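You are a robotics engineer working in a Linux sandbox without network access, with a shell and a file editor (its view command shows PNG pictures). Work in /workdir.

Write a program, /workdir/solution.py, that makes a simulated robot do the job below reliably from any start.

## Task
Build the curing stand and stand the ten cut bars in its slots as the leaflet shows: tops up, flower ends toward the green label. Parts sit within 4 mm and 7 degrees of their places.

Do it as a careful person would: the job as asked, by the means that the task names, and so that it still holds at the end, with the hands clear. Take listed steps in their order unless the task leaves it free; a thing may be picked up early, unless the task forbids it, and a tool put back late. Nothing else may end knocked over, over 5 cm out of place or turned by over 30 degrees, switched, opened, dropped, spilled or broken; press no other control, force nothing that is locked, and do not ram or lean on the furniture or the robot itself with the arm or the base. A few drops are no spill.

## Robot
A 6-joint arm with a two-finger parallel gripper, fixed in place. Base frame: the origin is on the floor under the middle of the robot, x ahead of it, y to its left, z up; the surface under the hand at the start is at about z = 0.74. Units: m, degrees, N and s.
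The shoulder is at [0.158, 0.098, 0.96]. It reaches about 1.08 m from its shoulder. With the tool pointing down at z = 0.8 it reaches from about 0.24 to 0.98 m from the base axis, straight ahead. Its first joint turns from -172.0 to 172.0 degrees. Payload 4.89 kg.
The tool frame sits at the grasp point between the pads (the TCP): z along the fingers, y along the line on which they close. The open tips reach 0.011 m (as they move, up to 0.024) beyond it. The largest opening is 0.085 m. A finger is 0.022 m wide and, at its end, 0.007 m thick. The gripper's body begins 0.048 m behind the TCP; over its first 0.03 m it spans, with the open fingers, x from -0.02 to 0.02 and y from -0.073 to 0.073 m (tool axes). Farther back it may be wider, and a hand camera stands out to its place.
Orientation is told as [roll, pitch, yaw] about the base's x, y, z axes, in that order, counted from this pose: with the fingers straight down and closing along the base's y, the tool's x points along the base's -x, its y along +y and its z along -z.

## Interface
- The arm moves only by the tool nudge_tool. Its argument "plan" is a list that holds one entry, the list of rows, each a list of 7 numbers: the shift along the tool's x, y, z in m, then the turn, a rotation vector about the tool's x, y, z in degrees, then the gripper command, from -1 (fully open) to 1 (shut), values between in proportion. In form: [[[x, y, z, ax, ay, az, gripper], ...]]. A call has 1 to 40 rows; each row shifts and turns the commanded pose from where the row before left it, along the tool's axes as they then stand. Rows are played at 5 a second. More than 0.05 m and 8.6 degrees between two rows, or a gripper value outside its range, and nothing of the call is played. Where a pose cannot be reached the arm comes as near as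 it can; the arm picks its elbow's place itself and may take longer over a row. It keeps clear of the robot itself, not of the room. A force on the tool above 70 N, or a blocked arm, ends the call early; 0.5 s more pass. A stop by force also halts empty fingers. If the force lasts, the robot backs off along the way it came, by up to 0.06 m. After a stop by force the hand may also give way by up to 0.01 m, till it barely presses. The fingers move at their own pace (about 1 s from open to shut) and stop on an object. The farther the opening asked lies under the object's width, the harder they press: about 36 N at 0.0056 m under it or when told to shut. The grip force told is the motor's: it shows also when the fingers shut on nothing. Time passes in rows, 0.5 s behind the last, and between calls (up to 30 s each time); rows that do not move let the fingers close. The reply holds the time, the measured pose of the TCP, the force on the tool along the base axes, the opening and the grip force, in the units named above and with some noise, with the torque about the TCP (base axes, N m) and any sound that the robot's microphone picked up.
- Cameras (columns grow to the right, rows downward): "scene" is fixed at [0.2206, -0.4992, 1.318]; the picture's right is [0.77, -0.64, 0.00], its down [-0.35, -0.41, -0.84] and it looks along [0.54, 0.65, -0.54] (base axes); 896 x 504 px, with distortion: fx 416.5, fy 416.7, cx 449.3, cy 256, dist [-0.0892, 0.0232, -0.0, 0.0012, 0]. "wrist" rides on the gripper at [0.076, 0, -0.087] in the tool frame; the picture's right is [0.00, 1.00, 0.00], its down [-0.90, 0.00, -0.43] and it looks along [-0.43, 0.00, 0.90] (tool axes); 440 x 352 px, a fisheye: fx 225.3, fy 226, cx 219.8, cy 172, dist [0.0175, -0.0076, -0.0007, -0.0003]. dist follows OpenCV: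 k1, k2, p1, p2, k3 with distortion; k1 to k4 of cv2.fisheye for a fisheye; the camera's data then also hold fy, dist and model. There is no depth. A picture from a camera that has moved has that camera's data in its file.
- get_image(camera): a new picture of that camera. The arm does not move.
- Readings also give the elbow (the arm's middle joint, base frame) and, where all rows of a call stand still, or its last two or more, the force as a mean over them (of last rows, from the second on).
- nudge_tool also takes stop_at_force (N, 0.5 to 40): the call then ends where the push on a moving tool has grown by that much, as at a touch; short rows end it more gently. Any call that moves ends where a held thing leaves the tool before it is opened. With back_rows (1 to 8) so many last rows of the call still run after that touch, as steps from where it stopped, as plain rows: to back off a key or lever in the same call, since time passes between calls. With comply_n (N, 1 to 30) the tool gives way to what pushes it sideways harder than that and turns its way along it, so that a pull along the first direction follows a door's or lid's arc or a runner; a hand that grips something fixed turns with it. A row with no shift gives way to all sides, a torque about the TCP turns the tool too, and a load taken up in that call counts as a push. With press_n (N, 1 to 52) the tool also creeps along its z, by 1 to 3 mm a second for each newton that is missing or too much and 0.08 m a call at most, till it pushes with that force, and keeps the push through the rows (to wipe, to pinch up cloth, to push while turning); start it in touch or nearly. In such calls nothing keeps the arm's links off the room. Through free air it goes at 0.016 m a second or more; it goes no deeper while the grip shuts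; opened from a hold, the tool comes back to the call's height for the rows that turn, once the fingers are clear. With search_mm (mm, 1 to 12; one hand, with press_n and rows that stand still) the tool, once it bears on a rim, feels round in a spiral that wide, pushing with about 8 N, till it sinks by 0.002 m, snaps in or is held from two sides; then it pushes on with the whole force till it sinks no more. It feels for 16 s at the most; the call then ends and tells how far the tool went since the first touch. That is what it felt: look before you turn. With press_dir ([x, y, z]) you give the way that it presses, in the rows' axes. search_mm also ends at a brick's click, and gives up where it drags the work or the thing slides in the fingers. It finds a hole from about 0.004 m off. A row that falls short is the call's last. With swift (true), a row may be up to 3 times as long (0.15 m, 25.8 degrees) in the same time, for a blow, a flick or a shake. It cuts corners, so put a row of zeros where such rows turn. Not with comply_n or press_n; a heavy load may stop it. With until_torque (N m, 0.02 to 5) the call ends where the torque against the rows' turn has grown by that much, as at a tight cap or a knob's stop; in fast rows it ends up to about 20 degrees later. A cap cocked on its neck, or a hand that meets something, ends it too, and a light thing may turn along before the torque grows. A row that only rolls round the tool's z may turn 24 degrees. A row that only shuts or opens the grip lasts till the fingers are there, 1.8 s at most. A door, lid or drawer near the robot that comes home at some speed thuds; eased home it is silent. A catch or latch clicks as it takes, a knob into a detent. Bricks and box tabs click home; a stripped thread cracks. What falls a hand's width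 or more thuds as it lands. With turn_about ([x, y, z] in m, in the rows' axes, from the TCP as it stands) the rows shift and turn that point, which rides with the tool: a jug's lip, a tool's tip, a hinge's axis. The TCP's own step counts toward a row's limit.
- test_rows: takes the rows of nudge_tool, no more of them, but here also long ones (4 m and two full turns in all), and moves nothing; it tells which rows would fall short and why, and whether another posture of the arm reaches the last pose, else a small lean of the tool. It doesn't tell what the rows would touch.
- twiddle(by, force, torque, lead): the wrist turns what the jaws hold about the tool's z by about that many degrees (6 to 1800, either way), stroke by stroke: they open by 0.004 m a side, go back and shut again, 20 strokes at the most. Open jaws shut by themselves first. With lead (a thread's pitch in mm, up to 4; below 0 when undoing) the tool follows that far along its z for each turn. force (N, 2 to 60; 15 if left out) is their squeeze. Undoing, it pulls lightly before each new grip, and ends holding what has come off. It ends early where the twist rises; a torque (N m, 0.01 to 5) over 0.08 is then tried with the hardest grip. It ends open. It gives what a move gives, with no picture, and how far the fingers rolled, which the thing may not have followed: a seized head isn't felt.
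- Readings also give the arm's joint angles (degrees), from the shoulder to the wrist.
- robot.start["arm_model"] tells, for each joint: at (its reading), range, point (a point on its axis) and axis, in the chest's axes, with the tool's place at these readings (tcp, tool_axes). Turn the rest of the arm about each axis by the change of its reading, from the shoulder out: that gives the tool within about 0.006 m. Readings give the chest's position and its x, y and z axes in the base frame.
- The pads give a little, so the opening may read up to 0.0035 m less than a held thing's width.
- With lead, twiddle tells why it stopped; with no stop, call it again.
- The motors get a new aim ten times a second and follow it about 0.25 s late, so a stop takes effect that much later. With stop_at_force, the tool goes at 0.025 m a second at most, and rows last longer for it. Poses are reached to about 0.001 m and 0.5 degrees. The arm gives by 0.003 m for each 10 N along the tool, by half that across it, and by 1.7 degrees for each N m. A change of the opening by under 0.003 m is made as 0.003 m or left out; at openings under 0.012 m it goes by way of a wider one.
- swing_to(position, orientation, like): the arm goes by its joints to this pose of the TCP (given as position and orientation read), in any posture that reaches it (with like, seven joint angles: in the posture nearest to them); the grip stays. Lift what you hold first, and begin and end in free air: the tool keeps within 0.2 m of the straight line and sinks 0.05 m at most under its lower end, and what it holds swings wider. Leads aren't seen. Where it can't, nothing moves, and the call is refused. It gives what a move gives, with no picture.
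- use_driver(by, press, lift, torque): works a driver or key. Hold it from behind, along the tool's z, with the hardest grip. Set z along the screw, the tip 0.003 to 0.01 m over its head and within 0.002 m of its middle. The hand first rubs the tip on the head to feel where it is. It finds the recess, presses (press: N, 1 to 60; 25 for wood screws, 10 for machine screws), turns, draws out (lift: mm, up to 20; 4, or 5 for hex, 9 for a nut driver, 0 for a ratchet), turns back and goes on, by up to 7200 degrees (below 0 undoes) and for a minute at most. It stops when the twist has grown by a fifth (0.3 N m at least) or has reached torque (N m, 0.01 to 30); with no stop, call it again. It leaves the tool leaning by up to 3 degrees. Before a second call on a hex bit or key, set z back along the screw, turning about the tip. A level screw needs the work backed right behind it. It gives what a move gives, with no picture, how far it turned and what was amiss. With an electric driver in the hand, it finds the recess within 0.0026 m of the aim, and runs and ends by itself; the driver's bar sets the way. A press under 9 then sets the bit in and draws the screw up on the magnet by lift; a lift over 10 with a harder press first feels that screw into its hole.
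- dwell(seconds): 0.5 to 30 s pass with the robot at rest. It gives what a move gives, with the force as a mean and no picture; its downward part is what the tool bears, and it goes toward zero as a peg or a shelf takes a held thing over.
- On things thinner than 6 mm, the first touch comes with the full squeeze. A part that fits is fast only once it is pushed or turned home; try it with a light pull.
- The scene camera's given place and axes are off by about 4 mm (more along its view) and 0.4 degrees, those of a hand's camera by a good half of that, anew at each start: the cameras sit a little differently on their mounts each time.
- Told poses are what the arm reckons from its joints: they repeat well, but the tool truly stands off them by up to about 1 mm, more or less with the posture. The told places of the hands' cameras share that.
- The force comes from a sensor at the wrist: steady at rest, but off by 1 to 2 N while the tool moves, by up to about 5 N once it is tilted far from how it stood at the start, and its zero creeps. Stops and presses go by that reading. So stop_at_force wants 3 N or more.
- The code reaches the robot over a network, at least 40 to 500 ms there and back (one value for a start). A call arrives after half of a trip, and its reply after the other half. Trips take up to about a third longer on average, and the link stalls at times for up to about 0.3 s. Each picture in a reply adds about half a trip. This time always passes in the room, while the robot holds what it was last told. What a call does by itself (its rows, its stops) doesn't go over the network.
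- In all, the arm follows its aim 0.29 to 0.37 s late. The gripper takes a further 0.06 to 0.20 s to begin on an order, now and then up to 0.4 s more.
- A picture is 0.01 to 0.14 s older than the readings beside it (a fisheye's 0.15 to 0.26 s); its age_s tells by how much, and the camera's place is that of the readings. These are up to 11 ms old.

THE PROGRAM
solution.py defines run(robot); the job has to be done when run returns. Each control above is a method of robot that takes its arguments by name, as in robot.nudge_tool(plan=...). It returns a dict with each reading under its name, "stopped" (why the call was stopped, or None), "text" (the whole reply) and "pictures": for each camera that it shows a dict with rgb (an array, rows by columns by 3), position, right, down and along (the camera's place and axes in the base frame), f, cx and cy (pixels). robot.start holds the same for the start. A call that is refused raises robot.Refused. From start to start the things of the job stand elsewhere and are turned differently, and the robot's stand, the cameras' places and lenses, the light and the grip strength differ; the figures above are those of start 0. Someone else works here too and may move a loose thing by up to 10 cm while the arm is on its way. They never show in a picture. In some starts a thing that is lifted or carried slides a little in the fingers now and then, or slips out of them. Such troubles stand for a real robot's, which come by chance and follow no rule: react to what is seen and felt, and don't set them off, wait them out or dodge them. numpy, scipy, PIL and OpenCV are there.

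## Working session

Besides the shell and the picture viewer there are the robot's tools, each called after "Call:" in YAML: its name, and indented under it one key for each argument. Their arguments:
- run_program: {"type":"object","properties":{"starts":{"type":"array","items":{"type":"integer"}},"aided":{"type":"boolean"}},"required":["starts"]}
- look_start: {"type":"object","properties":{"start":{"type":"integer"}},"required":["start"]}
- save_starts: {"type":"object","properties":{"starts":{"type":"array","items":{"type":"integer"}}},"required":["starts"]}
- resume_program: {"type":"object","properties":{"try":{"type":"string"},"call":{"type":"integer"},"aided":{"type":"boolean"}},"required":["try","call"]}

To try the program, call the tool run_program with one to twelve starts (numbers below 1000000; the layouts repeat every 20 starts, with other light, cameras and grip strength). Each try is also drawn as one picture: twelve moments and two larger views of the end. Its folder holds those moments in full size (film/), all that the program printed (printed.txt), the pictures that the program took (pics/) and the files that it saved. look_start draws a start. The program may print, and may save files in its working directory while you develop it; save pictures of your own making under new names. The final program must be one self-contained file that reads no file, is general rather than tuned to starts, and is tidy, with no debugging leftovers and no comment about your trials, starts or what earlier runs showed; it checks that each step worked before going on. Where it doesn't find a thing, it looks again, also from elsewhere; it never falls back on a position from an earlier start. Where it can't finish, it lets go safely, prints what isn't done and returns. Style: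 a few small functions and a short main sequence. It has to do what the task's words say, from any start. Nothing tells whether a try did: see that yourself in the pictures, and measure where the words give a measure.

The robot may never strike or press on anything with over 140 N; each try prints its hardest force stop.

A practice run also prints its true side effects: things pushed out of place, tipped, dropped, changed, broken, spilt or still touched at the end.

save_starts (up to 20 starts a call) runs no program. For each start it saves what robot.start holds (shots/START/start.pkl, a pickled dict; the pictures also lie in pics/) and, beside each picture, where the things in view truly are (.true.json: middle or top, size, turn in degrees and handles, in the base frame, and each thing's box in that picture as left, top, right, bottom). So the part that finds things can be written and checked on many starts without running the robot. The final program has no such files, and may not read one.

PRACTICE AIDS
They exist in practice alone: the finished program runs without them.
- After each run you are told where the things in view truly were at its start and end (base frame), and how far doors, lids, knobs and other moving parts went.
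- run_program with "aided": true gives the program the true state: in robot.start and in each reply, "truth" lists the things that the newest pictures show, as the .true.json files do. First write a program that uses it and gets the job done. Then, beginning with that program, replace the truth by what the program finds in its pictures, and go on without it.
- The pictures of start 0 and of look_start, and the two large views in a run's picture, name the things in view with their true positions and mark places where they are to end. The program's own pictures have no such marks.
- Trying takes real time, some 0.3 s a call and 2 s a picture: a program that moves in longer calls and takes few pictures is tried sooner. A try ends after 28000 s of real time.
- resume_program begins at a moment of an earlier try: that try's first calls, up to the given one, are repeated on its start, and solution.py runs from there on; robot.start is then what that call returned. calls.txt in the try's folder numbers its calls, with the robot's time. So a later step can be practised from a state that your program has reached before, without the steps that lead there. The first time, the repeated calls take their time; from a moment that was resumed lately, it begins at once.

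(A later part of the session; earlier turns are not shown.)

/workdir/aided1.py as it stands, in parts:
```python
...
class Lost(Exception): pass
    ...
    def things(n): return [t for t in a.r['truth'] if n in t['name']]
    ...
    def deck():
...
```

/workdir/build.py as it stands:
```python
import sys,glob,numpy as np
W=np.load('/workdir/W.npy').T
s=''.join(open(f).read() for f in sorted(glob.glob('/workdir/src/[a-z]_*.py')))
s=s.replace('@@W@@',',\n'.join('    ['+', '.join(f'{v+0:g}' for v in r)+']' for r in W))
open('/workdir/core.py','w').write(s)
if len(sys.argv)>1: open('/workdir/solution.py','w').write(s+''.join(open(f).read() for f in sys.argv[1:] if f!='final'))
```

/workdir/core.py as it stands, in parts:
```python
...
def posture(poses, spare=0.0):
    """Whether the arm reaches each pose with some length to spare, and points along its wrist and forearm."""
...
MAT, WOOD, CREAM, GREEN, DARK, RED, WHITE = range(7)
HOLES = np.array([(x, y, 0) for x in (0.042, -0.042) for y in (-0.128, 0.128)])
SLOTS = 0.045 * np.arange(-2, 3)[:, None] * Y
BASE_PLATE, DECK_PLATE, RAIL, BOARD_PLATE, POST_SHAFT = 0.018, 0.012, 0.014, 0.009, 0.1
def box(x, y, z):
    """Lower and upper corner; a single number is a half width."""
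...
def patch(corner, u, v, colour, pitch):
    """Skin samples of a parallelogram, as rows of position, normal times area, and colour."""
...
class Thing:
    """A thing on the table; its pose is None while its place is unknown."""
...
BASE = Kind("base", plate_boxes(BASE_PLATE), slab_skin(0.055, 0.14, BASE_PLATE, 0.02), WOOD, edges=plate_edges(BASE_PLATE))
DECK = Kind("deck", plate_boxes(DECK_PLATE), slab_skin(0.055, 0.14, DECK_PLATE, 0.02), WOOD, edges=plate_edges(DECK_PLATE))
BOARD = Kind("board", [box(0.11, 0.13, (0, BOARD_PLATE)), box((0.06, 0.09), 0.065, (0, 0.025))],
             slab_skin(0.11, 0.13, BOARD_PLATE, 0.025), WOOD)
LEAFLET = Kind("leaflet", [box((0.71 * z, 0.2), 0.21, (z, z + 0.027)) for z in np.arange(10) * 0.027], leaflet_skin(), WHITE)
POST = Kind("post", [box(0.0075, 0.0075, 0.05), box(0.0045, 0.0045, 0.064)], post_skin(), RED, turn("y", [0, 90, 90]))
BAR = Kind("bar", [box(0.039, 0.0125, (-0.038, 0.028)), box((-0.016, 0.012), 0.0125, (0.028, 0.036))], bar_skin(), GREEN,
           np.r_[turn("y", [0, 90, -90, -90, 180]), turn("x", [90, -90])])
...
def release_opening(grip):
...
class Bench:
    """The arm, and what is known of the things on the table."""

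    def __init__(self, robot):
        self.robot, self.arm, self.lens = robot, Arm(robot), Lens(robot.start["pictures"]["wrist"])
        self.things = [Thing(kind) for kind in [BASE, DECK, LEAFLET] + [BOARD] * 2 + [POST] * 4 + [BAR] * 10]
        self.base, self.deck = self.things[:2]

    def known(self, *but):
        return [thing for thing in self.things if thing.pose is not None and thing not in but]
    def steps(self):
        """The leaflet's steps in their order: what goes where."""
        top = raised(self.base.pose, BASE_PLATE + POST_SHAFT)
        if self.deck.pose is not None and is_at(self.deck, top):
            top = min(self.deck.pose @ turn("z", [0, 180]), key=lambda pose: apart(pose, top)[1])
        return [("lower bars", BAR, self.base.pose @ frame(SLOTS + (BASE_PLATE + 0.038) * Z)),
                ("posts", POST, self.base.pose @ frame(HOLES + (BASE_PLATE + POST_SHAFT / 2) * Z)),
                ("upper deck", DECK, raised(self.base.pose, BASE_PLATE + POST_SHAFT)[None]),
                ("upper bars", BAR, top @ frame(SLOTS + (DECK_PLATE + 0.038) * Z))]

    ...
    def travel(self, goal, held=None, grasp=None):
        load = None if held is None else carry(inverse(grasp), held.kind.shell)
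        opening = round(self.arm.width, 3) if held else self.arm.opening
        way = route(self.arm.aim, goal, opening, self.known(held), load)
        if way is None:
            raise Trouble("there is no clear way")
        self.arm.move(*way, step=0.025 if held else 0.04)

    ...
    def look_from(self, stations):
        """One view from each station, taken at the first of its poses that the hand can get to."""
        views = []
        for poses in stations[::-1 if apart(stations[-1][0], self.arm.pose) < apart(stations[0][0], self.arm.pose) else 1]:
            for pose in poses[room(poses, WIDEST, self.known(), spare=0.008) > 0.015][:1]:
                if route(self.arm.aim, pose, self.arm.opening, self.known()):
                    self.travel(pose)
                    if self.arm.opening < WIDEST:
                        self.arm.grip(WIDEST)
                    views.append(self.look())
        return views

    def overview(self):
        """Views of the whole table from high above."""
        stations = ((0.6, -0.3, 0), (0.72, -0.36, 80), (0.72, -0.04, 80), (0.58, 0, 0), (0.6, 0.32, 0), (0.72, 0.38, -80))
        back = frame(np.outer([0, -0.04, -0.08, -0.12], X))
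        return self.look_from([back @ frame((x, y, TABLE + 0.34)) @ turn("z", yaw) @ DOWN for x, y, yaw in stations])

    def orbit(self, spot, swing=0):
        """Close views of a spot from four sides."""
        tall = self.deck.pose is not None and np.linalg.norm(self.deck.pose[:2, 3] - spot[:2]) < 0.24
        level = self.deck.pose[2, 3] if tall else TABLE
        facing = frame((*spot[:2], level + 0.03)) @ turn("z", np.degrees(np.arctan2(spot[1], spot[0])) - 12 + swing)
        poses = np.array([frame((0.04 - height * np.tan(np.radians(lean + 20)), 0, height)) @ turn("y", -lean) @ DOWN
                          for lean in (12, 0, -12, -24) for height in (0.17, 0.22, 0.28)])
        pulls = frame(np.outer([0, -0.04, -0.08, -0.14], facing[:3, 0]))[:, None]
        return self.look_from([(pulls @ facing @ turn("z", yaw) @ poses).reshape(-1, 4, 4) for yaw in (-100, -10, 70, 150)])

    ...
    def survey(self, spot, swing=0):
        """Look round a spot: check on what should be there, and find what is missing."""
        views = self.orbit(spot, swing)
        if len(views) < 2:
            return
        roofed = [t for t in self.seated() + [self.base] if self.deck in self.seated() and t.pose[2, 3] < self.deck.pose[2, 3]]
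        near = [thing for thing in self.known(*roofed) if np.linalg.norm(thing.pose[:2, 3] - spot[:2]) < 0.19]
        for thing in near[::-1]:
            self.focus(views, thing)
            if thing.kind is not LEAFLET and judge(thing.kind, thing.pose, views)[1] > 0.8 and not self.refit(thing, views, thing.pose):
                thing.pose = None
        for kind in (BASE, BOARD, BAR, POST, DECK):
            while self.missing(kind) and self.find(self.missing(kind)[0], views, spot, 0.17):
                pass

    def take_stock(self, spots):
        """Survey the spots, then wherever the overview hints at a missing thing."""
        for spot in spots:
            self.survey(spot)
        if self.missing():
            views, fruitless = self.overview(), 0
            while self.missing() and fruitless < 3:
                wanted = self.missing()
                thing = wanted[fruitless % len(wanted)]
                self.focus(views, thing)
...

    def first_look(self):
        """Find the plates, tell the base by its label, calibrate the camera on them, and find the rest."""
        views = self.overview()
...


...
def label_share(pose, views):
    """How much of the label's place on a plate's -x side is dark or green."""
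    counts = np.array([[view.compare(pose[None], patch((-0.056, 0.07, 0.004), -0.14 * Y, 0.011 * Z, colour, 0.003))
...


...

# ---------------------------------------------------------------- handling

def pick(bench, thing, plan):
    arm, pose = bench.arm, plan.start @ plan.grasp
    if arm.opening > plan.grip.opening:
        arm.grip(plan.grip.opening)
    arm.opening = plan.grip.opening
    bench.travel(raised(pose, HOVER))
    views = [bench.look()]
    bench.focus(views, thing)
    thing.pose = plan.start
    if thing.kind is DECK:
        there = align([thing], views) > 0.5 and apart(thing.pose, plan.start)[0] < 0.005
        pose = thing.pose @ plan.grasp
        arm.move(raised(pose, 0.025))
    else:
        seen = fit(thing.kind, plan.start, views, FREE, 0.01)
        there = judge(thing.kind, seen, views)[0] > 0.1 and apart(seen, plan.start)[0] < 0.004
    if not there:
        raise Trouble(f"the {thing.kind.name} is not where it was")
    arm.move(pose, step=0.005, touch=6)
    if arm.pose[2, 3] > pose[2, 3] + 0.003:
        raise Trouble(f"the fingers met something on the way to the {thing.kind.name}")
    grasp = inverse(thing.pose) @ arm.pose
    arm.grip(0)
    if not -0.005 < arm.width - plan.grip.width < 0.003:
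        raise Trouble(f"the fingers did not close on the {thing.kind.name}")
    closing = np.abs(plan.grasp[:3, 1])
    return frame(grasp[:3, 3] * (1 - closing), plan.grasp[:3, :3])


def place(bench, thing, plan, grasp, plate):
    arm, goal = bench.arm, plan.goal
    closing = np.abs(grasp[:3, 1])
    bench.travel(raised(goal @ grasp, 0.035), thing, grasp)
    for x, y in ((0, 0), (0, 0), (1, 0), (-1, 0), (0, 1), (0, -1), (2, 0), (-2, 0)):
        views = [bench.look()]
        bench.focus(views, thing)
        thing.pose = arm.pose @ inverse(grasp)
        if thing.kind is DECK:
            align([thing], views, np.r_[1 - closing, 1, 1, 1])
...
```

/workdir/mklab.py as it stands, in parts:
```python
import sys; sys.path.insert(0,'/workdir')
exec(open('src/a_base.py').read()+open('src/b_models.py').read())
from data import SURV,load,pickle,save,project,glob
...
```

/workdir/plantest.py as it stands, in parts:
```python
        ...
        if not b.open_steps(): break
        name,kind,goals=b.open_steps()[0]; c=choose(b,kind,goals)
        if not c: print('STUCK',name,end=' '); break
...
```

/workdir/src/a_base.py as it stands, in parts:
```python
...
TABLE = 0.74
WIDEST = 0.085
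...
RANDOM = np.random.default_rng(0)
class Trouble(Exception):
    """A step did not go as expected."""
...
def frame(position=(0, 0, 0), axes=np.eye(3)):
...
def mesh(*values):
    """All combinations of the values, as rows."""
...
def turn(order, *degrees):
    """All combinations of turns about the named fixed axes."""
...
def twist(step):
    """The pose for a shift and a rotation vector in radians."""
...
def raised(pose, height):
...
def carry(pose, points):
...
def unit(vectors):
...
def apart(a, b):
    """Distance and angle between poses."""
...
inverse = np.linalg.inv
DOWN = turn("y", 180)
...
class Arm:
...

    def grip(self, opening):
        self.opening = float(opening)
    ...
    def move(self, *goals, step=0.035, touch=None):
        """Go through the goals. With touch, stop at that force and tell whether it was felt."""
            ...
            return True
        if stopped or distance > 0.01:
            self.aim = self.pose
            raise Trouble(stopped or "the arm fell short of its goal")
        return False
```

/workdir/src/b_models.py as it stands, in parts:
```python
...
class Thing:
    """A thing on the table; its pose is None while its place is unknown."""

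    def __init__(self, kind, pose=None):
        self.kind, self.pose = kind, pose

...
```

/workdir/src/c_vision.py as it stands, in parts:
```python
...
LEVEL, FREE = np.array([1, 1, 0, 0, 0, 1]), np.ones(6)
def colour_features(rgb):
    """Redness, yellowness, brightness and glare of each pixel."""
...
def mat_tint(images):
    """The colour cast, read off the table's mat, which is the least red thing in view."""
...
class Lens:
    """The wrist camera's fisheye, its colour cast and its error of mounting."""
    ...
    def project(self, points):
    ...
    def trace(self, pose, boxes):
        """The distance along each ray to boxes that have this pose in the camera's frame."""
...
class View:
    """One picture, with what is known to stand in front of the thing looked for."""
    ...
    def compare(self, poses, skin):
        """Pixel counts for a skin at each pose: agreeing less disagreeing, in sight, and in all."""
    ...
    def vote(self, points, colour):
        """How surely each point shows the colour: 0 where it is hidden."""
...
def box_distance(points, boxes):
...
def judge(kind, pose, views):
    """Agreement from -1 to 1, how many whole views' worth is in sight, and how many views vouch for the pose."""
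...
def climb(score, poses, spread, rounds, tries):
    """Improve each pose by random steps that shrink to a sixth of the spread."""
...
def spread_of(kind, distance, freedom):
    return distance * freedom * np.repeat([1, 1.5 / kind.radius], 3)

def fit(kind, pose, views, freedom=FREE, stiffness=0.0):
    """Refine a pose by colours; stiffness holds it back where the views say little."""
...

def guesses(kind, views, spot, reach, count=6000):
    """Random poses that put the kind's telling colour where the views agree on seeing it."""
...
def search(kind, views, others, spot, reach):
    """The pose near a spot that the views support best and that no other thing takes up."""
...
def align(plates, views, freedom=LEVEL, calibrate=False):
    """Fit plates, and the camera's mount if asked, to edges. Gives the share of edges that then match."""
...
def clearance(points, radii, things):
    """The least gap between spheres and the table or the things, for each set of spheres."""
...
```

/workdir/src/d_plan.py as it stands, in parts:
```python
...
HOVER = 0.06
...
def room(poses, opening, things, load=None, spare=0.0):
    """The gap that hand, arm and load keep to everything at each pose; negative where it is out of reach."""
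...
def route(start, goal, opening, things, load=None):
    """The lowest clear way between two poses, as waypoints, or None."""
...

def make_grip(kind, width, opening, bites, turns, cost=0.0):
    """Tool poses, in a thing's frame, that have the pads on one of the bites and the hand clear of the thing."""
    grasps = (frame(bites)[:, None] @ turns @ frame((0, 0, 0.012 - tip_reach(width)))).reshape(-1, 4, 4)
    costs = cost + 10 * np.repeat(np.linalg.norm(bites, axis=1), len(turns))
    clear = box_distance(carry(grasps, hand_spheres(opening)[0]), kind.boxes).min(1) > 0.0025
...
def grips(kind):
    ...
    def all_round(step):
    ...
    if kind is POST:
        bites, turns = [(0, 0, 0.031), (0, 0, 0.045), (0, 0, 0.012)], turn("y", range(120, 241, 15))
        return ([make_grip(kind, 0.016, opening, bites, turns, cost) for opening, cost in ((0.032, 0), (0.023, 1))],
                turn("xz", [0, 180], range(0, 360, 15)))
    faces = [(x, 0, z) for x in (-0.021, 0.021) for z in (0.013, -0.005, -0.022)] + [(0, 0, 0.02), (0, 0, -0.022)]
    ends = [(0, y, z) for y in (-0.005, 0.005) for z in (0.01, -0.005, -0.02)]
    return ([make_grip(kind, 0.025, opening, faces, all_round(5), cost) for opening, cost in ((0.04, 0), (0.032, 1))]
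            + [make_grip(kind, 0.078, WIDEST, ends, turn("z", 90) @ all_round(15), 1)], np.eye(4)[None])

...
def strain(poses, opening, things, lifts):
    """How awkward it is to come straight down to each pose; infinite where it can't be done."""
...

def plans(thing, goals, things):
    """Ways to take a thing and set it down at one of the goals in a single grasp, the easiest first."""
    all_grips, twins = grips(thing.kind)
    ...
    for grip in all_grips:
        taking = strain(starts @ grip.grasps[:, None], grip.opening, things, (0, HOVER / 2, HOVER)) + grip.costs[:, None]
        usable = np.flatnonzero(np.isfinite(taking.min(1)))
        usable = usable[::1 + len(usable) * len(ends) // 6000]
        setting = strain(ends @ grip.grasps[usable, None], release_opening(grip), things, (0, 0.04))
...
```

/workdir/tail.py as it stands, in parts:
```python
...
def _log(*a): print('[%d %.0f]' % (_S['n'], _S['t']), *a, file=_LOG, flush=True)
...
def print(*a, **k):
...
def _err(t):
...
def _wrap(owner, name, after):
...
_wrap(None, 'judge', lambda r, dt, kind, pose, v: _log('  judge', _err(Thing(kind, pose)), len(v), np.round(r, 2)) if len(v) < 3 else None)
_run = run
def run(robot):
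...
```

View /workdir/v/a.png

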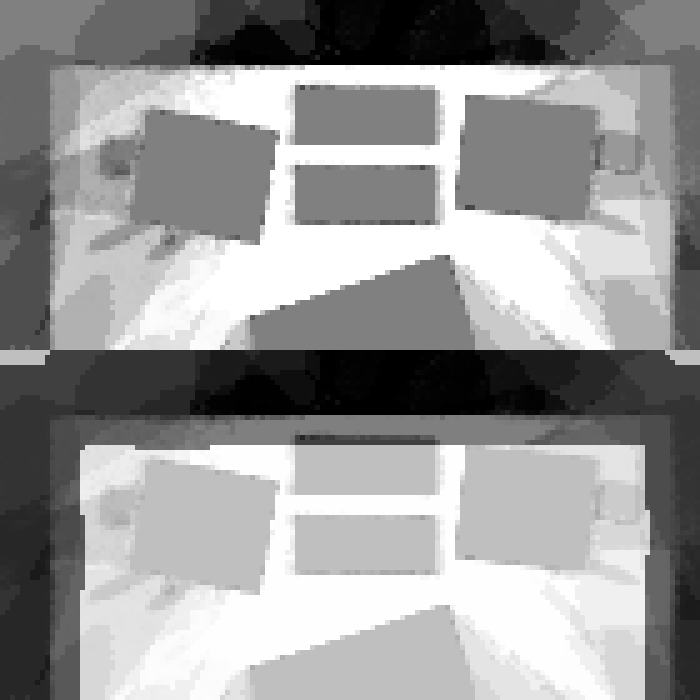

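```bash
cd /workdir && python3 - <<'EOF'
s=open('src/c_vision.py').read()
s=s.replace("""    return distance * freedom * np.repeat([1, 1.5 / kind.radius], 3)""","""    return distance * freedom * np.r_[1, 1, 3 if kind is POST else 1, [1.5 / kind.radius] * 3]""")
s=s.replace('''def guesses(kind''','''def track(kind, pose, before, after, freedom):
    """Follow a held thing by its texture from one view to a later one, in the camera's frame."""
    lens = before.lens
    depth = lens.trace(pose, kind.boxes - box(*[0.001] * 3))
    points = carry(inverse(pose), RANDOM.permutation((lens.rays * depth[:, None])[depth < before.hand])[:800])
    first, second = (cv2.GaussianBlur(colour_features(view.rgb)[..., :3], (0, 0), 1) for view in (before, after))

    def pattern(image, poses):
        values = cv2.remap(image, np.float32(lens.project(carry(poses, points))), None, cv2.INTER_LINEAR).swapaxes(1, 2)
        return unit(values - values.mean(-1, keepdims=True))

    def score(poses):
        distance, angle = apart(poses, pose)
        return (pattern(second, poses) * pattern(first, pose[None])).sum((1, 2)) - 0.005 * np.hypot(distance / 0.001, angle)

    poses = pose @ twist(RANDOM.normal(size=(1500, 6)) * RANDOM.random((1500, 1)) * spread_of(kind, 0.005, freedom))
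    return climb(score, poses[[score(poses).argmax()]], spread_of(kind, 0.0008, freedom), 30, 40)[0]


def guesses(kind''')
open('src/c_vision.py','w').write(s)

s=open('src/a_base.py').read()
s=s.replace('''        if stopped or distance > 0.01:
            self.aim = self.pose
            raise Trouble(stopped or "the arm fell short of its goal")
''','''        if stopped or distance > 0.01:
            self.aim = self.pose
            raise Trouble(stopped or "the arm fell short of its goal")
        if self.opening == 0 and not self.holding():
            raise Trouble("the hand is empty")
''')
s=s.replace('''    def grip(self, opening):''','''    def holding(self):
        return self.opening == 0 and self.width > 0.006

    def grip(self, opening):''')
open('src/a_base.py','w').write(s)

s=open('src/d_plan.py').read()
s=s.replace('''def plans(thing, goals, things):
    """Ways to take a thing and set it down at one of the goals in a single grasp, the easiest first."""''','''def plans(thing, goals, things, variety):
    """Ways to take a thing and set it down at one of the goals in a single grasp, easy ones first."""''')
s=s.replace('''        taking = strain(starts @ grip.grasps[:, None], grip.opening, things, (0, HOVER / 2, HOVER)) + grip.costs[:, None]
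''','''        taking = strain(starts @ grip.grasps[:, None], grip.opening, things, (0, HOVER / 2, HOVER))
        taking += grip.costs[:, None] + variety * RANDOM.random(taking.shape)
''')
s=s.replace('''        bites, turns = [(0, 0, 0.031), (0, 0, 0.045), (0, 0, 0.012)], turn("y", range(120, 241, 15))
        return ([make_grip(kind, 0.016, opening, bites, turns, cost) for opening, cost in ((0.032, 0), (0.023, 1))],
                turn("xz", [0, 180], range(0, 360, 15)))
''','''        deep, shallow = mesh(0, 0, (0.012, 0.031, 0.045)), mesh((-0.01, -0.007, 0.007, 0.01), 0, (0, 0.02, 0.04))
        return ([make_grip(kind, 0.016, opening, bites, turn("y", range(90, 271, 15)))
                 for bites in (deep, shallow) for opening in (0.032, 0.022)], turn("xz", [0, 180], range(0, 360, 15)))
''')
s=s.replace('''    return ([make_grip(kind, 0.025, opening, faces, all_round(5), cost) for opening, cost in ((0.04, 0), (0.032, 1))]
            + [make_grip(kind, 0.078, WIDEST, ends, turn("z", 90) @ all_round(15), 1)], np.eye(4)[None])''','''    return ([make_grip(kind, 0.025, opening, faces, all_round(5)) for opening in (0.04, 0.032)]
            + [make_grip(kind, 0.078, WIDEST, ends, turn("z", 90) @ all_round(15))], np.eye(4)[None])''')
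s=s.replace("bites, turns, cost=0.0):","bites, turns):").replace("costs = cost + 10 *","costs = 10 *")
open('src/d_plan.py','w').write(s)
EOF
cat > src/e_main.py <<'EOF'


# ---------------------------------------------------------------- the workplace

TABLE_MIDDLE = (0.7, 0)


def is_at(thing, goal):
    offset = inverse(goal) @ thing.pose
    if thing.kind is POST:
        return np.linalg.norm(offset[:3, 3]) < 0.006 and abs(offset[2, 2]) > 0.993
    if thing.kind is DECK:
        return np.linalg.norm(offset[:3, 3]) < 0.005 and min(abs(offset[0, 0]), offset[2, 2]) > 0.999
    return np.linalg.norm(offset[:3, 3]) < 0.005 and offset[0, 0] > 0.993 and offset[2, 2] > 0.98


def label_share(pose, views):
    """How much of the label's place on a plate's -x side is dark or green."""
    counts = np.array([[view.compare(pose[None], patch((-0.056, 0.07, 0.004), -0.14 * Y, 0.011 * Z, colour, 0.003))
                        for view in views] for colour in (GREEN, DARK)]).sum(1)[..., 0]
    return (counts[:, 0] + counts[:, 1]).sum() / (2 * counts[0, 1] + 50)


def table_spots(views, things):
    """Points on the mat that are well away from its edges and from unknown things."""
    grid = mesh(np.linspace(0.3, 0.9, 61), np.linspace(-0.6, 0.6, 121), TABLE).reshape(61, 121, 3)
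    covered = clearance(grid[:, :, None] + 0.01 * Z, 0, things) < 0.009
    mat = cv2.medianBlur(np.uint8(covered | (sum(view.vote(grid, MAT) for view in views) > 0.5)), 3)
    spots = grid[::2, ::2][cv2.erode(mat, np.ones((11, 11)))[::2, ::2] > 0]
    return spots[np.hypot(spots[:, 0], spots[:, 1]) < 0.82]


class Bench:
    """The arm, and what is known of the things on the table."""

    def __init__(self, robot):
        self.robot, self.arm, self.lens = robot, Arm(robot), Lens(robot.start["pictures"]["wrist"])
        self.things = [Thing(kind) for kind in [BASE, DECK, LEAFLET] + [BOARD] * 2 + [POST] * 4 + [BAR] * 10]
        self.base, self.deck = self.things[:2]
        self.spots = None

    def known(self, *but):
        return [thing for thing in self.things if thing.pose is not None and thing not in but]

    def missing(self, kind=None):
        return [thing for thing in self.things if thing.pose is None and kind in (thing.kind, None)]

    def steps(self):
        """The leaflet's steps in their order: what goes where."""
        level = top = raised(self.base.pose, BASE_PLATE + POST_SHAFT)
        if self.deck.pose is not None and is_at(self.deck, level):
            top = min(self.deck.pose @ turn("z", [0, 180]), key=lambda pose: apart(pose, level)[1])
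        return [("lower bars", BAR, self.base.pose @ frame(SLOTS + (BASE_PLATE + 0.038) * Z)),
                ("posts", POST, self.base.pose @ frame(HOLES + (BASE_PLATE + POST_SHAFT / 2) * Z)),
                ("upper deck", DECK, level[None]),
                ("upper bars", BAR, top @ frame(SLOTS + (DECK_PLATE + 0.038) * Z))]

    def seated(self):
        steps = self.steps() if self.base.pose is not None else []
        return [thing for _, kind, goals in steps for thing in self.known()
                if thing.kind is kind and any(is_at(thing, goal) for goal in goals)]

    def open_steps(self):
        if self.base.pose is None:
            raise Trouble("the stand's base is not in sight")
        steps = [(name, kind, [goal for goal in goals if not any(is_at(t, goal) for t in self.known() if t.kind is kind)])
                 for name, kind, goals in self.steps()]
        return [step for step in steps if step[2]]

    def travel(self, goal, held=None, grasp=None):
        load = carry(inverse(grasp), held.kind.shell) if held else None
        way = route(self.arm.aim, goal, round(self.arm.width, 3) if held else self.arm.opening, self.known(held), load)
        if way is None:
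            raise Trouble("there is no clear way")
        self.arm.move(*way, step=0.025 if held else 0.04)

    def look(self):
        picture = self.robot.get_image(camera="wrist")["pictures"]["wrist"]
        return View(self.lens, picture, self.arm.pose, min(self.arm.width, WIDEST))

    def look_from(self, stations):
        """One view from each station, taken at the first of its poses that the hand can get to."""
        views = []
        for poses in stations[::-1 if apart(stations[-1][0], self.arm.pose) < apart(stations[0][0], self.arm.pose) else 1]:
            for pose in poses[room(poses, WIDEST, self.known(), spare=0.008) > 0.015][:1]:
                if route(self.arm.aim, pose, self.arm.opening, self.known()):
                    self.travel(pose)
                    if self.arm.opening < WIDEST:
                        self.arm.grip(WIDEST)
                    views.append(self.look())
        if len(views) < 2:
            raise Trouble("the hand can't get to where it would see")
        return views

    def overview(self, swing=0):
        """Views of the whole table from high above."""
        stations = ((0.6, -0.3, 0), (0.72, -0.36, 80), (0.72, -0.04, 80), (0.58, 0, 0), (0.6, 0.32, 0), (0.72, 0.38, -80))
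        back = frame(np.outer([0, -0.04, -0.08, -0.12], X))
        return self.look_from([back @ frame((x, y, TABLE + 0.34)) @ turn("z", yaw + swing) @ DOWN for x, y, yaw in stations])

    def orbit(self, spot, swing=0):
        """Close views of a spot from four sides."""
        tall = self.deck.pose is not None and np.linalg.norm(self.deck.pose[:2, 3] - spot[:2]) < 0.24
        level = self.deck.pose[2, 3] if tall else TABLE
        facing = frame((*spot[:2], level + 0.03)) @ turn("z", np.degrees(np.arctan2(spot[1], spot[0])) - 12 + swing)
        poses = np.array([frame((0.04 - height * np.tan(np.radians(lean + 20)), 0, height)) @ turn("y", -lean) @ DOWN
                          for lean in (12, 0, -12, -24) for height in (0.17, 0.22, 0.28)])
        pulls = frame(np.outer([0, -0.04, -0.08, -0.14], facing[:3, 0]))[:, None]
        return self.look_from([(pulls @ facing @ turn("z", yaw) @ poses).reshape(-1, 4, 4) for yaw in (-100, -10, 70, 150)])

    def focus(self, views, thing):
        for view in views:
            view.focus(thing.kind, self.known(thing))

    def refit(self, thing, views):
        """Fit a thing to the views, and forget its place unless they show it there."""
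        if thing.kind.edges is None:
            thing.pose = fit(thing.kind, thing.pose, views, LEVEL if thing.kind.rests is None else FREE, 0.001)
            agreement, _, witnesses = judge(thing.kind, thing.pose, views)
            supported = clearance(carry(thing.pose, thing.kind.shell), 0, self.known(thing)) < 0.012
            there = agreement > 0.15 and witnesses >= 2 and supported
        else:
            there = align([thing], views, FREE if thing.pose[2, 3] > TABLE + 0.01 else LEVEL) > 0.45
        if not there:
            thing.pose = None
        return there

    def find(self, thing, views, spot, reach):
        self.focus(views, thing)
        thing.pose = search(thing.kind, views, self.known(thing), spot, reach)
        return thing.pose is not None

    def survey(self, spot, swing=0):
        """Look round a spot: check on what should be there, and find what is missing."""
        views, seated = self.orbit(spot, swing), self.seated()
        roofed = [t for t in seated + [self.base] if self.deck in seated and t.pose[2, 3] < self.deck.pose[2, 3]]
        near = [thing for thing in self.known(*roofed) if np.linalg.norm(thing.pose[:2, 3] - spot[:2]) < 0.19]
        for thing in near[::-1]:
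            self.focus(views, thing)
            if thing.kind is not LEAFLET and judge(thing.kind, thing.pose, views)[1] > 0.8:
                self.refit(thing, views)
        for kind in (BASE, BOARD, DECK, BAR, POST):
            for thing in self.missing(kind):
                if not (self.find(thing, views, spot, 0.17) and self.refit(thing, views)):
                    break

    def take_stock(self, spots, swing=0):
        """Survey the spots, then wherever the overview hints at a missing thing."""
        for spot in spots:
            self.survey(spot, swing)
        views, fruitless = self.missing() and self.overview(swing), 0
        while self.missing() and fruitless < 3:
            wanted = self.missing()
            hint = Thing(wanted[fruitless % len(wanted)].kind)
            if self.find(hint, views, TABLE_MIDDLE, 0.6):
                self.survey(hint.pose[:3, 3], swing - 25 * fruitless)
            fruitless += len(self.missing()) >= len(wanted)

    def first_look(self, swing=0):
        """Find the plates, tell the base by its label, calibrate the camera on them, and find the rest."""
        views, plates = self.overview(swing), [self.base, self.deck]
        self.lens.mount, self.lens.tint = np.eye(4), mat_tint([view.rgb for view in views])
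        for thing in self.things:
            thing.pose = None
        for thing in self.things[:5]:
            area = (self.base.pose[:3, 3] + 0.3 * X, 0.35) if thing.kind is LEAFLET else (TABLE_MIDDLE, 0.55)
            if not self.find(thing, views, *area):
                raise Trouble(f"the {thing.kind.name} is not in sight")
        views += self.orbit((self.base.pose + self.deck.pose)[:3, 3] / 2, swing)
        self.focus(views, Thing(BAR))
        sides = [(a.pose @ flip, b.pose) for a, b in (plates, plates[::-1]) for flip in turn("z", [0, 180])]
        self.base.pose, self.deck.pose = max(sides, key=lambda poses: label_share(poses[0], views))
        spots = table_spots(views, self.known())
        for view in views:
            view.focus(BASE, [])
        if align(plates, views, calibrate=True) < 0.7:
            raise Trouble("the plates do not match their models")
        self.spots = spots
        self.take_stock(sorted((board.pose[:3, 3] for board in self.things[3:5]), key=lambda spot: -spot[1]))


# ---------------------------------------------------------------- choosing the next move

def rest_places(bench, thing, rests):
    """Free places where a part can wait, lying in one of these ways; the nearest come first."""
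    spots = np.concatenate([bench.spots] + [carry(board.pose, mesh(np.linspace(-0.07, 0.02, 5), np.linspace(-0.09, 0.09, 9), BOARD_PLATE))
                                            for board in bench.known() if board.kind is BOARD])
    gaps = clearance(spots[:, None] + 0.07 * Z, 0.07, bench.known(thing))
    distances = np.linalg.norm(spots - thing.pose[:3, 3], axis=1)
    poses = (turn("z", range(0, 360, 15))[:, None] @ rests).reshape(-1, 4, 4)
    poses[:, 2, 3] = -carry(poses, thing.kind.shell)[..., 2].min(1)
    for spot in spots[np.argsort(distances - 12 * np.minimum(gaps, 0))[[0, 3, 10, 25, 60, 120]]]:
        yield frame(spot) @ poses


def choices(bench, kind, goals):
    """Parts to move, each with places to try and the plate that these belong to, the most useful first."""
    def order(thing):
        x, y, _ = (inverse(bench.base.pose) @ thing.pose)[:3, 3]
        return np.hypot(x, y) + 0.4 * (y > 0.2)

    def gap(thing, other):
        return box_distance(carry(inverse(other.pose) @ thing.pose, thing.kind.shell), other.kind.boxes).min()

    def in_the_way(thing):
        return any((np.abs(carry(inverse(plate.pose) @ thing.pose, thing.kind.shell)) < (0.055, 0.14, 1)).all(1).any()
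                   for plate in (bench.base, bench.deck))

    loose = [t for t in bench.known(*bench.seated()) if t.kind is kind or t.kind in (BAR, POST) and in_the_way(t)]
    if not loose:
        return
    first = min(loose, key=order)
    blockers = [t for t in bench.known(*loose) if t.kind in WAITING and gap(first, t) < 0.03 and not bench.covered(t)]
    for thing in sorted(loose + blockers, key=lambda thing: (thing is not first, gap(first, thing))):
        if thing in loose and thing.kind is kind:
            for goal in goals if kind is POST else sorted(goals, key=lambda goal: -apart(goal, thing.pose)[0])[:2]:
                yield thing, goal[None], bench.deck if goal[2, 3] > TABLE + 0.13 else bench.base
        for rests in WAITING[thing.kind]:
            for places in rest_places(bench, thing, rests):
                yield thing, places, None


def choose(bench, kind, goals, variety):
    for thing, ends, plate in choices(bench, kind, goals):
        others = bench.known(thing)
        strays = bench.known(thing, plate, bench.base, *bench.seated()) if plate else others
        ends = ends[clearance(carry(raised(ends, 0.006), thing.kind.shell), 0.004, strays) > 0]
        for plan in plans(thing, ends, others, variety) if len(ends) else ():
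            load = carry(inverse(plan.grasp), thing.kind.shell)
            start, end = plan.start @ plan.grasp, raised(plan.goal @ plan.grasp, 0.035)
            if route(start, end, plan.grip.width, others, load) and route(bench.arm.aim, raised(start, HOVER), plan.grip.opening, bench.known()):
                return thing, plan, plate
    raise Trouble(f"no {kind.name} can be taken")
EOF
```

```text
(no output)
```

```bash
cd /workdir && python3 - <<'EOF'
s=open('src/e_main.py').read()
a=s.index('def choices(bench'); b=s.index('def choose(bench')
s=s[:a]+'''def gap(thing, other):
    return box_distance(carry(inverse(other.pose) @ thing.pose, thing.kind.shell), other.kind.boxes).min()


def choices(bench, kind, goals):
    """Parts to move, each with places to try and the plate that these belong to, the most useful first."""
    def stray(thing):
        footprints = np.abs(carry(inverse([plate.pose for plate in plates]) @ thing.pose, thing.kind.shell))
        return thing.kind in (BAR, POST) and (footprints < (0.055, 0.14, 1)).all(-1).any()

    def order(thing):
        x, y, _ = (inverse(bench.base.pose) @ thing.pose)[:3, 3]
        return not stray(thing), np.hypot(x, y) + 0.4 * (y > 0.2)

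    plates = [thing for thing in bench.known() if thing.kind in (BASE, DECK)]
    loose = sorted((thing for thing in bench.known(*bench.seated()) if thing.kind is kind or stray(thing)), key=order)
    movable = [t for t in bench.known(*loose) if t.kind in (BAR, POST) or t.kind is DECK and t.pose[2, 3] < TABLE + 0.01]
    for thing in loose[:1] + sorted(loose[1:] + [t for t in movable if loose and gap(loose[0], t) < 0.03], key=lambda t: gap(loose[0], t)):
        if thing in loose and thing.kind is kind:
            for goal in goals if kind is POST else sorted(goals, key=lambda goal: -apart(goal, thing.pose)[0]):
                yield thing, goal[None], bench.deck if goal[2, 3] > TABLE + 0.13 else bench.base
        for rests in WAITING[thing.kind] if thing.waits < 4 else ():
            for places in rest_places(bench, thing, rests):
                yield thing, places, None


'''+s[b:]
s=s.replace('''def rest_places(bench''','''WAITING = {BAR: [np.eye(4), turn("y", [90, -90])], POST: [turn("y", 90)], DECK: [np.eye(4)]}


def rest_places(bench''')
s+='''

# ---------------------------------------------------------------- handling

NUDGES = 0.0025 * np.array([(0, 0, 0), (1, 0, 0), (-1, 0, 0), (0, 1, 0), (0, -1, 0), (2, 0, 0), (-2, 0, 0)])


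def pick(bench, thing, plan):
    """Check that a part is still there, take it, and give the tool's pose in the part's frame."""
    arm, name = bench.arm, thing.kind.name
    if arm.opening > plan.grip.opening:
        arm.grip(plan.grip.opening)
    arm.opening = plan.grip.opening
    bench.travel(raised(plan.start @ plan.grasp, HOVER))
    views, seen = [bench.look()], Thing(thing.kind, plan.start)
    bench.focus(views, thing)
    if thing.kind is DECK:
        there = align([seen], views) > 0.5
    else:
        seen.pose = fit(thing.kind, plan.start, views, FREE, 0.01)
        there = judge(thing.kind, seen.pose, views)[0] > 0.1
    if not there or apart(seen.pose, plan.start)[0] > 0.004:
        raise Trouble(f"the {name} is not where it was")
    pose = (seen.pose if thing.kind is DECK else plan.start) @ plan.grasp
    if arm.move(pose, step=0.005, touch=6) and arm.pose[2, 3] > pose[2, 3] + 0.003:
        raise Trouble(f"the fingers met something on the way to the {name}")
    reached = (plan.grasp @ inverse(pose) @ arm.pose)[:3, 3]
    arm.grip(0)
    if not -0.005 < arm.width - plan.grip.width < 0.003:
        raise Trouble(f"the fingers did not close on the {name}")
    return frame(reached * (1 - np.abs(plan.grasp[:3, 1])), plan.grasp[:3, :3])


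def check_hold(bench, thing, grasp, before, plate):
    """See whether the part has slid in the fingers and whether the plate is still there; give the true grasp."""
    view, closing = bench.look(), np.abs(grasp[:3, 1])
    hand = inverse(view.camera) @ bench.arm.pose
    pose = track(thing.kind, hand @ inverse(grasp), before, view, np.r_[1 - closing, closing])
    thing.pose = view.camera @ pose
    if plate and thing.kind is not DECK:
        bench.focus([view], plate)
        seen = Thing(plate.kind, plate.pose)
        if align([seen], [view]) < 0.25 or apart(seen.pose, plate.pose)[0] > 0.004:
            raise Trouble(f"the {plate.kind.name} is not where it was")
    return inverse(pose) @ hand


def lower(bench, thing, goal, grasp):
    """Lower the held part till it is felt to rest at its full depth."""
    for nudge in NUDGES:
        seat = frame(bench.base.pose[:3, :3] @ nudge) @ goal @ grasp
        bench.arm.move(raised(seat, 0.021), step=0.01)
        bench.arm.move(raised(seat, -0.008), step=0.0025, touch=5)
        if bench.arm.pose[2, 3] < seat[2, 3] + 0.005:
            thing.pose = goal
            return
    raise Trouble(f"the {thing.kind.name} does not go in")


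def place(bench, thing, plan, grasp, plate):
    """Carry the held part to its goal and seat it; put it back if that fails."""
    before = bench.look()
    try:
        bench.travel(raised(plan.goal @ grasp, 0.035), thing, grasp)
        grasp = check_hold(bench, thing, grasp, before, plate)
        lower(bench, thing, plan.goal, grasp)
    except Trouble:
        if bench.arm.holding():
            bench.travel(raised(plan.start @ grasp, 0.035), thing, grasp)
            lower(bench, thing, plan.start, check_hold(bench, thing, grasp, before, None))
        raise


def let_go(arm, opening):
    arm.grip(opening)
    ways = frame(np.outer([0.055, 0.04, 0.02, 0], Z)) @ arm.aim
    arm.move(ways[np.argmax(posture(ways)[0])], step=0.015)


def advance(bench, setbacks):
    """Make the next move of the first open step, and inspect the stand when that step is complete."""
    _, kind, goals = bench.open_steps()[0]
    thing, plan, plate = choose(bench, kind, goals, 0.3 * setbacks)
    try:
        place(bench, thing, plan, pick(bench, thing, plan), plate)
    except Trouble:
        thing.pose = None
        let_go(bench.arm, max(plan.grip.opening, round(min(bench.arm.width + 0.004, WIDEST), 3)))
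        raise
    let_go(bench.arm, release_opening(plan.grip))
    thing.waits = 0 if plate else thing.waits + 1
    if plate and len(goals) == 1:
        bench.take_stock([bench.base.pose[:3, 3]])


def run(robot):
    bench, setbacks, undone = Bench(robot), 0, ["everything"]
    for _ in range(60):
        try:
            if bench.spots is None:
                bench.first_look(-10 * setbacks)
            elif setbacks:
                bench.take_stock([bench.arm.pose[:3, 3]], 10 - 10 * setbacks)
            undone = [f"{name} ({len(goals)} missing)" for name, _, goals in bench.open_steps()]
            if not undone:
                break
            advance(bench, setbacks)
            setbacks = 0
        except (Trouble, robot.Refused) as trouble:
            print(f"Looking again: {trouble}")
            setbacks += 1
            if setbacks == 6:
                break
    print("Not done: " + ", ".join(undone) if undone else "The stand is built and holds all ten bars.")
'''
s=s.replace('''        grasp = check_hold(bench, thing, grasp, before, plate)
        lower(bench, thing, plan.goal, grasp)
''','''        lower(bench, thing, plan.goal, check_hold(bench, thing, grasp, before, plate))
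''')
open('src/e_main.py','w').write(s)
s=open('src/b_models.py').read()
s=s.replace('''    """A thing on the table; its pose is None while its place is unknown."""''','''    """A thing on the table, its pose (None while unknown), and how often it was set aside."""''').replace("self.kind, self.pose = kind, pose","self.kind, self.pose, self.waits = kind, pose, 0")
open('src/b_models.py','w').write(s)
s=open('tail.py').read()
s=s.replace("_run = run","""def _tracked(r, dt, kind, pose, before, after, f):
    d = inverse(pose) @ r
    _S['views'][-1]['track'] = (kind.name, pose, f)
    _log('  track %.1fs' % dt, np.round(d[:3, 3] * 1000, 1), np.round(Rotation.from_matrix(d[:3, :3]).as_rotvec(degrees=True), 1), 'was', _err(Thing(kind, after.camera @ pose)).split(' e')[-1], 'now', _err(Thing(kind, after.camera @ r)).split(' e')[-1])
_wrap(None, 'track', _tracked)
_run = run""")
open('tail.py','w').write(s)
EOF
python3 build.py tail.py; sed -i "s/^    return b$/    b.spots=mesh(np.arange(-.2,.05,.02)+b.base.pose[0,3],np.arange(-.55,.55,.02),TABLE); b.spots=b.spots[np.hypot(*b.spots.T[:2])<.82]\n    return b/; s/choose(b,kind,goals)/choose(b,kind,goals,0)/" plantest.py; ./py plantest.py 11
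```

```text
11: b*40 +55/1>-35/29 ^15; b40 +70/-24>-20/-5 ^90; b40 +70/-26>-20/-8 ^90; b40 +0/43>+0/-19 ^35; b40 +70/-28>-20/-10 ^125; b40 +70/-31>-20/-13 ^90; p32 +0/-5>+0/24 ^35; p32 +15/6>+15/-51 ^125; p32 +0/5>+0/37 ^90; p32 +0/-5>+0/42 ^35; d78 +0/-28>+0/-13 ^165; b*40 +40/-50>+50/54 ^15; b40 +5/76>-5/-6 ^125; b*40 +55/4>-35/-21 ^35; b40 +20/-34>+20/-21 ^260; b*40 +50/8>-40/11 ^35; b40 +0/18>+0/-16 ^210; b*40 +55/11>-35/4 ^35; b40 +0/7>+0/-13 ^60; b*40 +50/15>-40/29 ^35; b40 +0/43>+0/-9 ^15; 32s
```

```bash
cd /workdir && python3 build.py tail.py && ./py -c "import core"
```

```text
(no output)
```

Call:
run_program:
  starts: [0,2,11,64]
  aided: true

```text
start 0: the program ran to its end; ended at 162 s after 74 calls; force stops 0; side effects: none; picture: runs/014_start0/film.png
truly, at the start (base frame, m): curing stand base middle [0.815, -0.024, 0.756], turned -101.0 degrees; upper deck middle [0.628, -0.041, 0.753], turned -85.0 degrees; cut soap bar middle [0.689, 0.379, 0.788], turned -88.0 degrees; cut soap bar middle [0.691, 0.329, 0.788], turned -88.0 degrees; cut soap bar middle [0.693, 0.279, 0.788], turned -88.0 degrees; cut soap bar middle [0.694, 0.229, 0.788], turned -88.0 degrees; cut soap bar middle [0.696, 0.179, 0.788], turned -88.0 degrees; stand post middle [0.799, 0.323, 0.815], turned -88.0 degrees; stand post middle [0.802, 0.243, 0.815], turned -88.0 degrees; cut soap bar middle [0.687, -0.245, 0.788], turned -90.0 degrees; cut soap bar middle [0.687, -0.295, 0.788], turned -90.0 degrees; cut soap bar middle [0.687, -0.345, 0.788], turned -90.0 degrees; cut soap bar middle [0.687, -0.395, 0.788], turned -90.0 degrees; cut soap bar middle [0.687, -0.445, 0.788], turned -90.0 degrees; stand post middle [0.795, -0.305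, 0.815], turned -90.0 degrees; stand post middle [0.795, -0.385, 0.815], turned -90.0 degrees
truly, at the end (base frame, m): curing stand base middle [0.812, -0.023, 0.756], turned -102.0 degrees; upper deck middle [0.628, -0.041, 0.753], turned -85.0 degrees; cut soap bar middle [0.689, 0.379, 0.788], turned -88.0 degrees; cut soap bar middle [0.691, 0.329, 0.788], turned -88.0 degrees; cut soap bar middle [0.693, 0.279, 0.788], turned -88.0 degrees; cut soap bar middle [0.694, 0.229, 0.788], turned -88.0 degrees; cut soap bar middle [0.795, -0.111, 0.796], turned -101.0 degrees; stand post middle [0.799, 0.323, 0.815], turned -88.0 degrees; stand post middle [0.802, 0.243, 0.815], turned -88.0 degrees; cut soap bar middle [0.83, 0.065, 0.796], turned -101.0 degrees; cut soap bar middle [0.823, 0.021, 0.796], turned -101.0 degrees; cut soap bar middle [0.687, -0.345, 0.788], turned -90.0 degrees; cut soap bar middle [0.687, -0.395, 0.788], turned -90.0 degrees; cut soap bar middle [0.687, -0.445, 0.788], turned -90.0 degrees; stand post middle [0.795, -0.305, 0.815], turned -90.0 degrees; stand post middle [0.795, -0.385, 0.815], turned -90.0 degrees
Looking again: no bar can be taken
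Looking again: the hand can't get to where it would see
Looking again: the hand can't get to where it would see
Looking again: the hand can't get to where it would see
Looking again: the hand can't get to where it would see
Looking again: the hand can't get to where it would see
Not done: lower bars (2 missing), posts (4 missing), upper deck (1 missing), upper bars (5 missing)

start 2: the program ran to its end; ended at 610 s after 242 calls; force stops 0; side effects: none; picture: runs/014_start2/film.png
truly, at the start (base frame, m): curing stand base middle [0.669, 0.067, 0.756], turned -91.0 degrees; upper deck middle [0.519, 0.058, 0.753], turned -85.0 degrees; cut soap bar middle [0.616, 0.474, 0.788], turned -89.0 degrees; cut soap bar middle [0.616, 0.424, 0.788], turned -89.0 degrees; cut soap bar middle [0.617, 0.374, 0.788], turned -89.0 degrees; cut soap bar middle [0.617, 0.324, 0.788], turned -89.0 degrees; cut soap bar middle [0.618, 0.274, 0.788], turned -89.0 degrees; stand post middle [0.725, 0.415, 0.815], turned -89.0 degrees; stand post middle [0.725, 0.335, 0.815], turned -89.0 degrees; cut soap bar middle [0.589, -0.139, 0.788], turned -90.0 degrees; cut soap bar middle [0.589, -0.189, 0.788], turned -90.0 degrees; cut soap bar middle [0.59, -0.239, 0.788], turned -90.0 degrees; cut soap bar middle [0.59, -0.289, 0.788], turned -90.0 degrees; cut soap bar middle [0.59, -0.339, 0.788], turned -90.0 degrees; stand post middle [0.698, -0.199, 0.815], turned -90.0 degrees; stand post middle [0.698, -0.279, 0.815], turned -90.0 degrees
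truly, at the end (base frame, m): curing stand base middle [0.663, 0.066, 0.756], turned -92.0 degrees; upper deck middle [0.519, 0.058, 0.753], turned -85.0 degrees; cut soap bar middle [0.616, 0.474, 0.788], turned -89.0 degrees; cut soap bar middle [0.616, 0.424, 0.788], turned -89.0 degrees; cut soap bar middle [0.617, 0.374, 0.788], turned -89.0 degrees; cut soap bar middle [0.617, 0.324, 0.788], turned -89.0 degrees; cut soap bar middle [0.618, 0.274, 0.788], turned -89.0 degrees; stand post middle [0.725, 0.415, 0.815], turned -89.0 degrees; stand post middle [0.725, 0.335, 0.815], turned -89.0 degrees; cut soap bar middle [0.667, 0.156, 0.796], turned -92.0 degrees; cut soap bar middle [0.66, 0.111, 0.803], turned -91.0 degrees; cut soap bar middle [0.587, -0.246, 0.788], turned -87.0 degrees; cut soap bar middle [0.59, -0.289, 0.788], turned -90.0 degrees; cut soap bar middle [0.589, -0.339, 0.788], turned -88.0 degrees; stand post middle [0.698, -0.199, 0.815], turned -90.0 degrees; stand post middle [0.698, -0.279, 0.815], turned -90.0 degrees
Looking again: the bar does not go in
Looking again: the bar does not go in
Looking again: the base is not where it was
Looking again: the base is not where it was
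Looking again: the base is not where it was
Looking again: the base is not where it was
Looking again: the base is not where it was
Not done: lower bars (3 missing), posts (4 missing), upper deck (1 missing), upper bars (5 missing)

start 11: the program ran to its end; ended at 263 s after 105 calls; force stops 0; side effects: none; picture: runs/014_start11/film.png
truly, at the start (base frame, m): curing stand base middle [0.83, -0.077, 0.756], turned -93.0 degrees; upper deck middle [0.671, -0.08, 0.753], turned -82.0 degrees; cut soap bar middle [0.757, 0.316, 0.788], turned -92.0 degrees; cut soap bar middle [0.755, 0.266, 0.788], turned -92.0 degrees; cut soap bar middle [0.753, 0.217, 0.788], turned -92.0 degrees; cut soap bar middle [0.752, 0.167, 0.788], turned -92.0 degrees; cut soap bar middle [0.75, 0.117, 0.788], turned -92.0 degrees; stand post middle [0.863, 0.252, 0.815], turned -92.0 degrees; stand post middle [0.86, 0.172, 0.815], turned -92.0 degrees; cut soap bar middle [0.754, -0.29, 0.788], turned -87.0 degrees; cut soap bar middle [0.756, -0.339, 0.788], turned -87.0 degrees; cut soap bar middle [0.759, -0.389, 0.788], turned -87.0 degrees; cut soap bar middle [0.761, -0.439, 0.788], turned -87.0 degrees; cut soap bar middle [0.763, -0.489, 0.788], turned -87.0 degrees; stand post middle [0.865, -0.345, 0.815], turned -87.0 degrees; stand post middle [0.869, -0.424, 0.815], turned -87.0 degrees
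truly, at the end (base frame, m): curing stand base middle [0.829, -0.077, 0.756], turned -93.0 degrees; upper deck middle [0.671, -0.08, 0.753], turned -82.0 degrees; cut soap bar middle [0.755, 0.266, 0.788], turned -92.0 degrees; cut soap bar middle [0.753, 0.217, 0.788], turned -92.0 degrees; cut soap bar middle [0.752, 0.167, 0.788], turned -92.0 degrees; cut soap bar middle [0.637, 0.137, 0.778], turned -30.0 degrees; stand post middle [0.86, 0.172, 0.815], turned -92.0 degrees; cut soap bar middle [0.833, 0.012, 0.796], turned -93.0 degrees; cut soap bar middle [0.831, -0.032, 0.796], turned -93.0 degrees; cut soap bar middle [0.83, -0.077, 0.796], turned -93.0 degrees; cut soap bar middle [0.827, -0.122, 0.796], turned -93.0 degrees; cut soap bar middle [0.826, -0.167, 0.796], turned -93.0 degrees; stand post middle [0.865, -0.345, 0.815], turned -87.0 degrees; stand post middle [0.869, -0.424, 0.815], turned -87.0 degrees; bar board middle [0.792, -0.388, 0.752], turned -87.0 degrees; curing stand leaflet middle [1.119, -0.087, 0.873], turned -98.0 degrees
Looking again: the hand can't get to where it would see
Looking again: the hand can't get to where it would see
Looking again: the hand can't get to where it would see
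Looking again: the hand can't get to where it would see
Looking again: the hand can't get to where it would see
Looking again: the hand can't get to where it would see
Not done: lower bars (1 missing), posts (4 missing), upper deck (1 missing), upper bars (5 missing)

start 64: the program ran to its end; ended at 118 s after 50 calls; force stops 0; side effects: none; picture: runs/014_start64/film.png
truly, at the start (base frame, m): curing stand base middle [0.789, 0.113, 0.756], turned -94.0 degrees; upper deck middle [0.628, 0.109, 0.753], turned -90.0 degrees; cut soap bar middle [0.674, 0.524, 0.788], turned -77.0 degrees; cut soap bar middle [0.685, 0.475, 0.788], turned -77.0 degrees; cut soap bar middle [0.696, 0.427, 0.788], turned -77.0 degrees; cut soap bar middle [0.707, 0.378, 0.788], turned -77.0 degrees; cut soap bar middle [0.719, 0.329, 0.788], turned -77.0 degrees; stand post middle [0.793, 0.49, 0.815], turned -77.0 degrees; stand post middle [0.811, 0.412, 0.815], turned -77.0 degrees; cut soap bar middle [0.709, -0.096, 0.788], turned -92.0 degrees; cut soap bar middle [0.707, -0.146, 0.788], turned -92.0 degrees; cut soap bar middle [0.705, -0.196, 0.788], turned -92.0 degrees; cut soap bar middle [0.703, -0.246, 0.788], turned -92.0 degrees; cut soap bar middle [0.701, -0.296, 0.788], turned -92.0 degrees; stand post middle [0.814, -0.161, 0.815], turned -92.0 degrees; stand post middle [0.811, -0.241, 0.815], turned -92.0 degrees
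truly, at the end (base frame, m): curing stand base middle [0.788, 0.113, 0.756], turned -93.0 degrees; upper deck middle [0.628, 0.109, 0.753], turned -90.0 degrees; cut soap bar middle [0.674, 0.524, 0.788], turned -77.0 degrees; cut soap bar middle [0.685, 0.475, 0.788], turned -77.0 degrees; cut soap bar middle [0.696, 0.427, 0.788], turned -77.0 degrees; cut soap bar middle [0.707, 0.378, 0.788], turned -77.0 degrees; cut soap bar middle [0.719, 0.329, 0.788], turned -77.0 degrees; stand post middle [0.793, 0.49, 0.815], turned -77.0 degrees; stand post middle [0.811, 0.412, 0.815], turned -77.0 degrees; cut soap bar middle [0.793, 0.203, 0.796], turned -94.0 degrees; cut soap bar middle [0.707, -0.146, 0.788], turned -92.0 degrees; cut soap bar middle [0.705, -0.196, 0.788], turned -92.0 degrees; cut soap bar middle [0.703, -0.246, 0.788], turned -92.0 degrees; cut soap bar middle [0.701, -0.296, 0.788], turned -92.0 degrees; stand post middle [0.814, -0.161, 0.815], turned -92.0 degrees; stand post middle [0.811, -0.241, 0.815], turned -92.0 degrees
Looking again: no bar can be taken
Looking again: the hand can't get to where it would see
Looking again: the hand can't get to where it would see
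Looking again: the hand can't get to where it would see
Looking again: the hand can't get to where it would see
Looking again: the hand can't get to where it would see
Not done: lower bars (4 missing), posts (4 missing), upper deck (1 missing), upper bars (5 missing)
```

```bash
cd /workdir; ls runs | tail -4
```

```text
014_start0
014_start11
014_start2
014_start64
```

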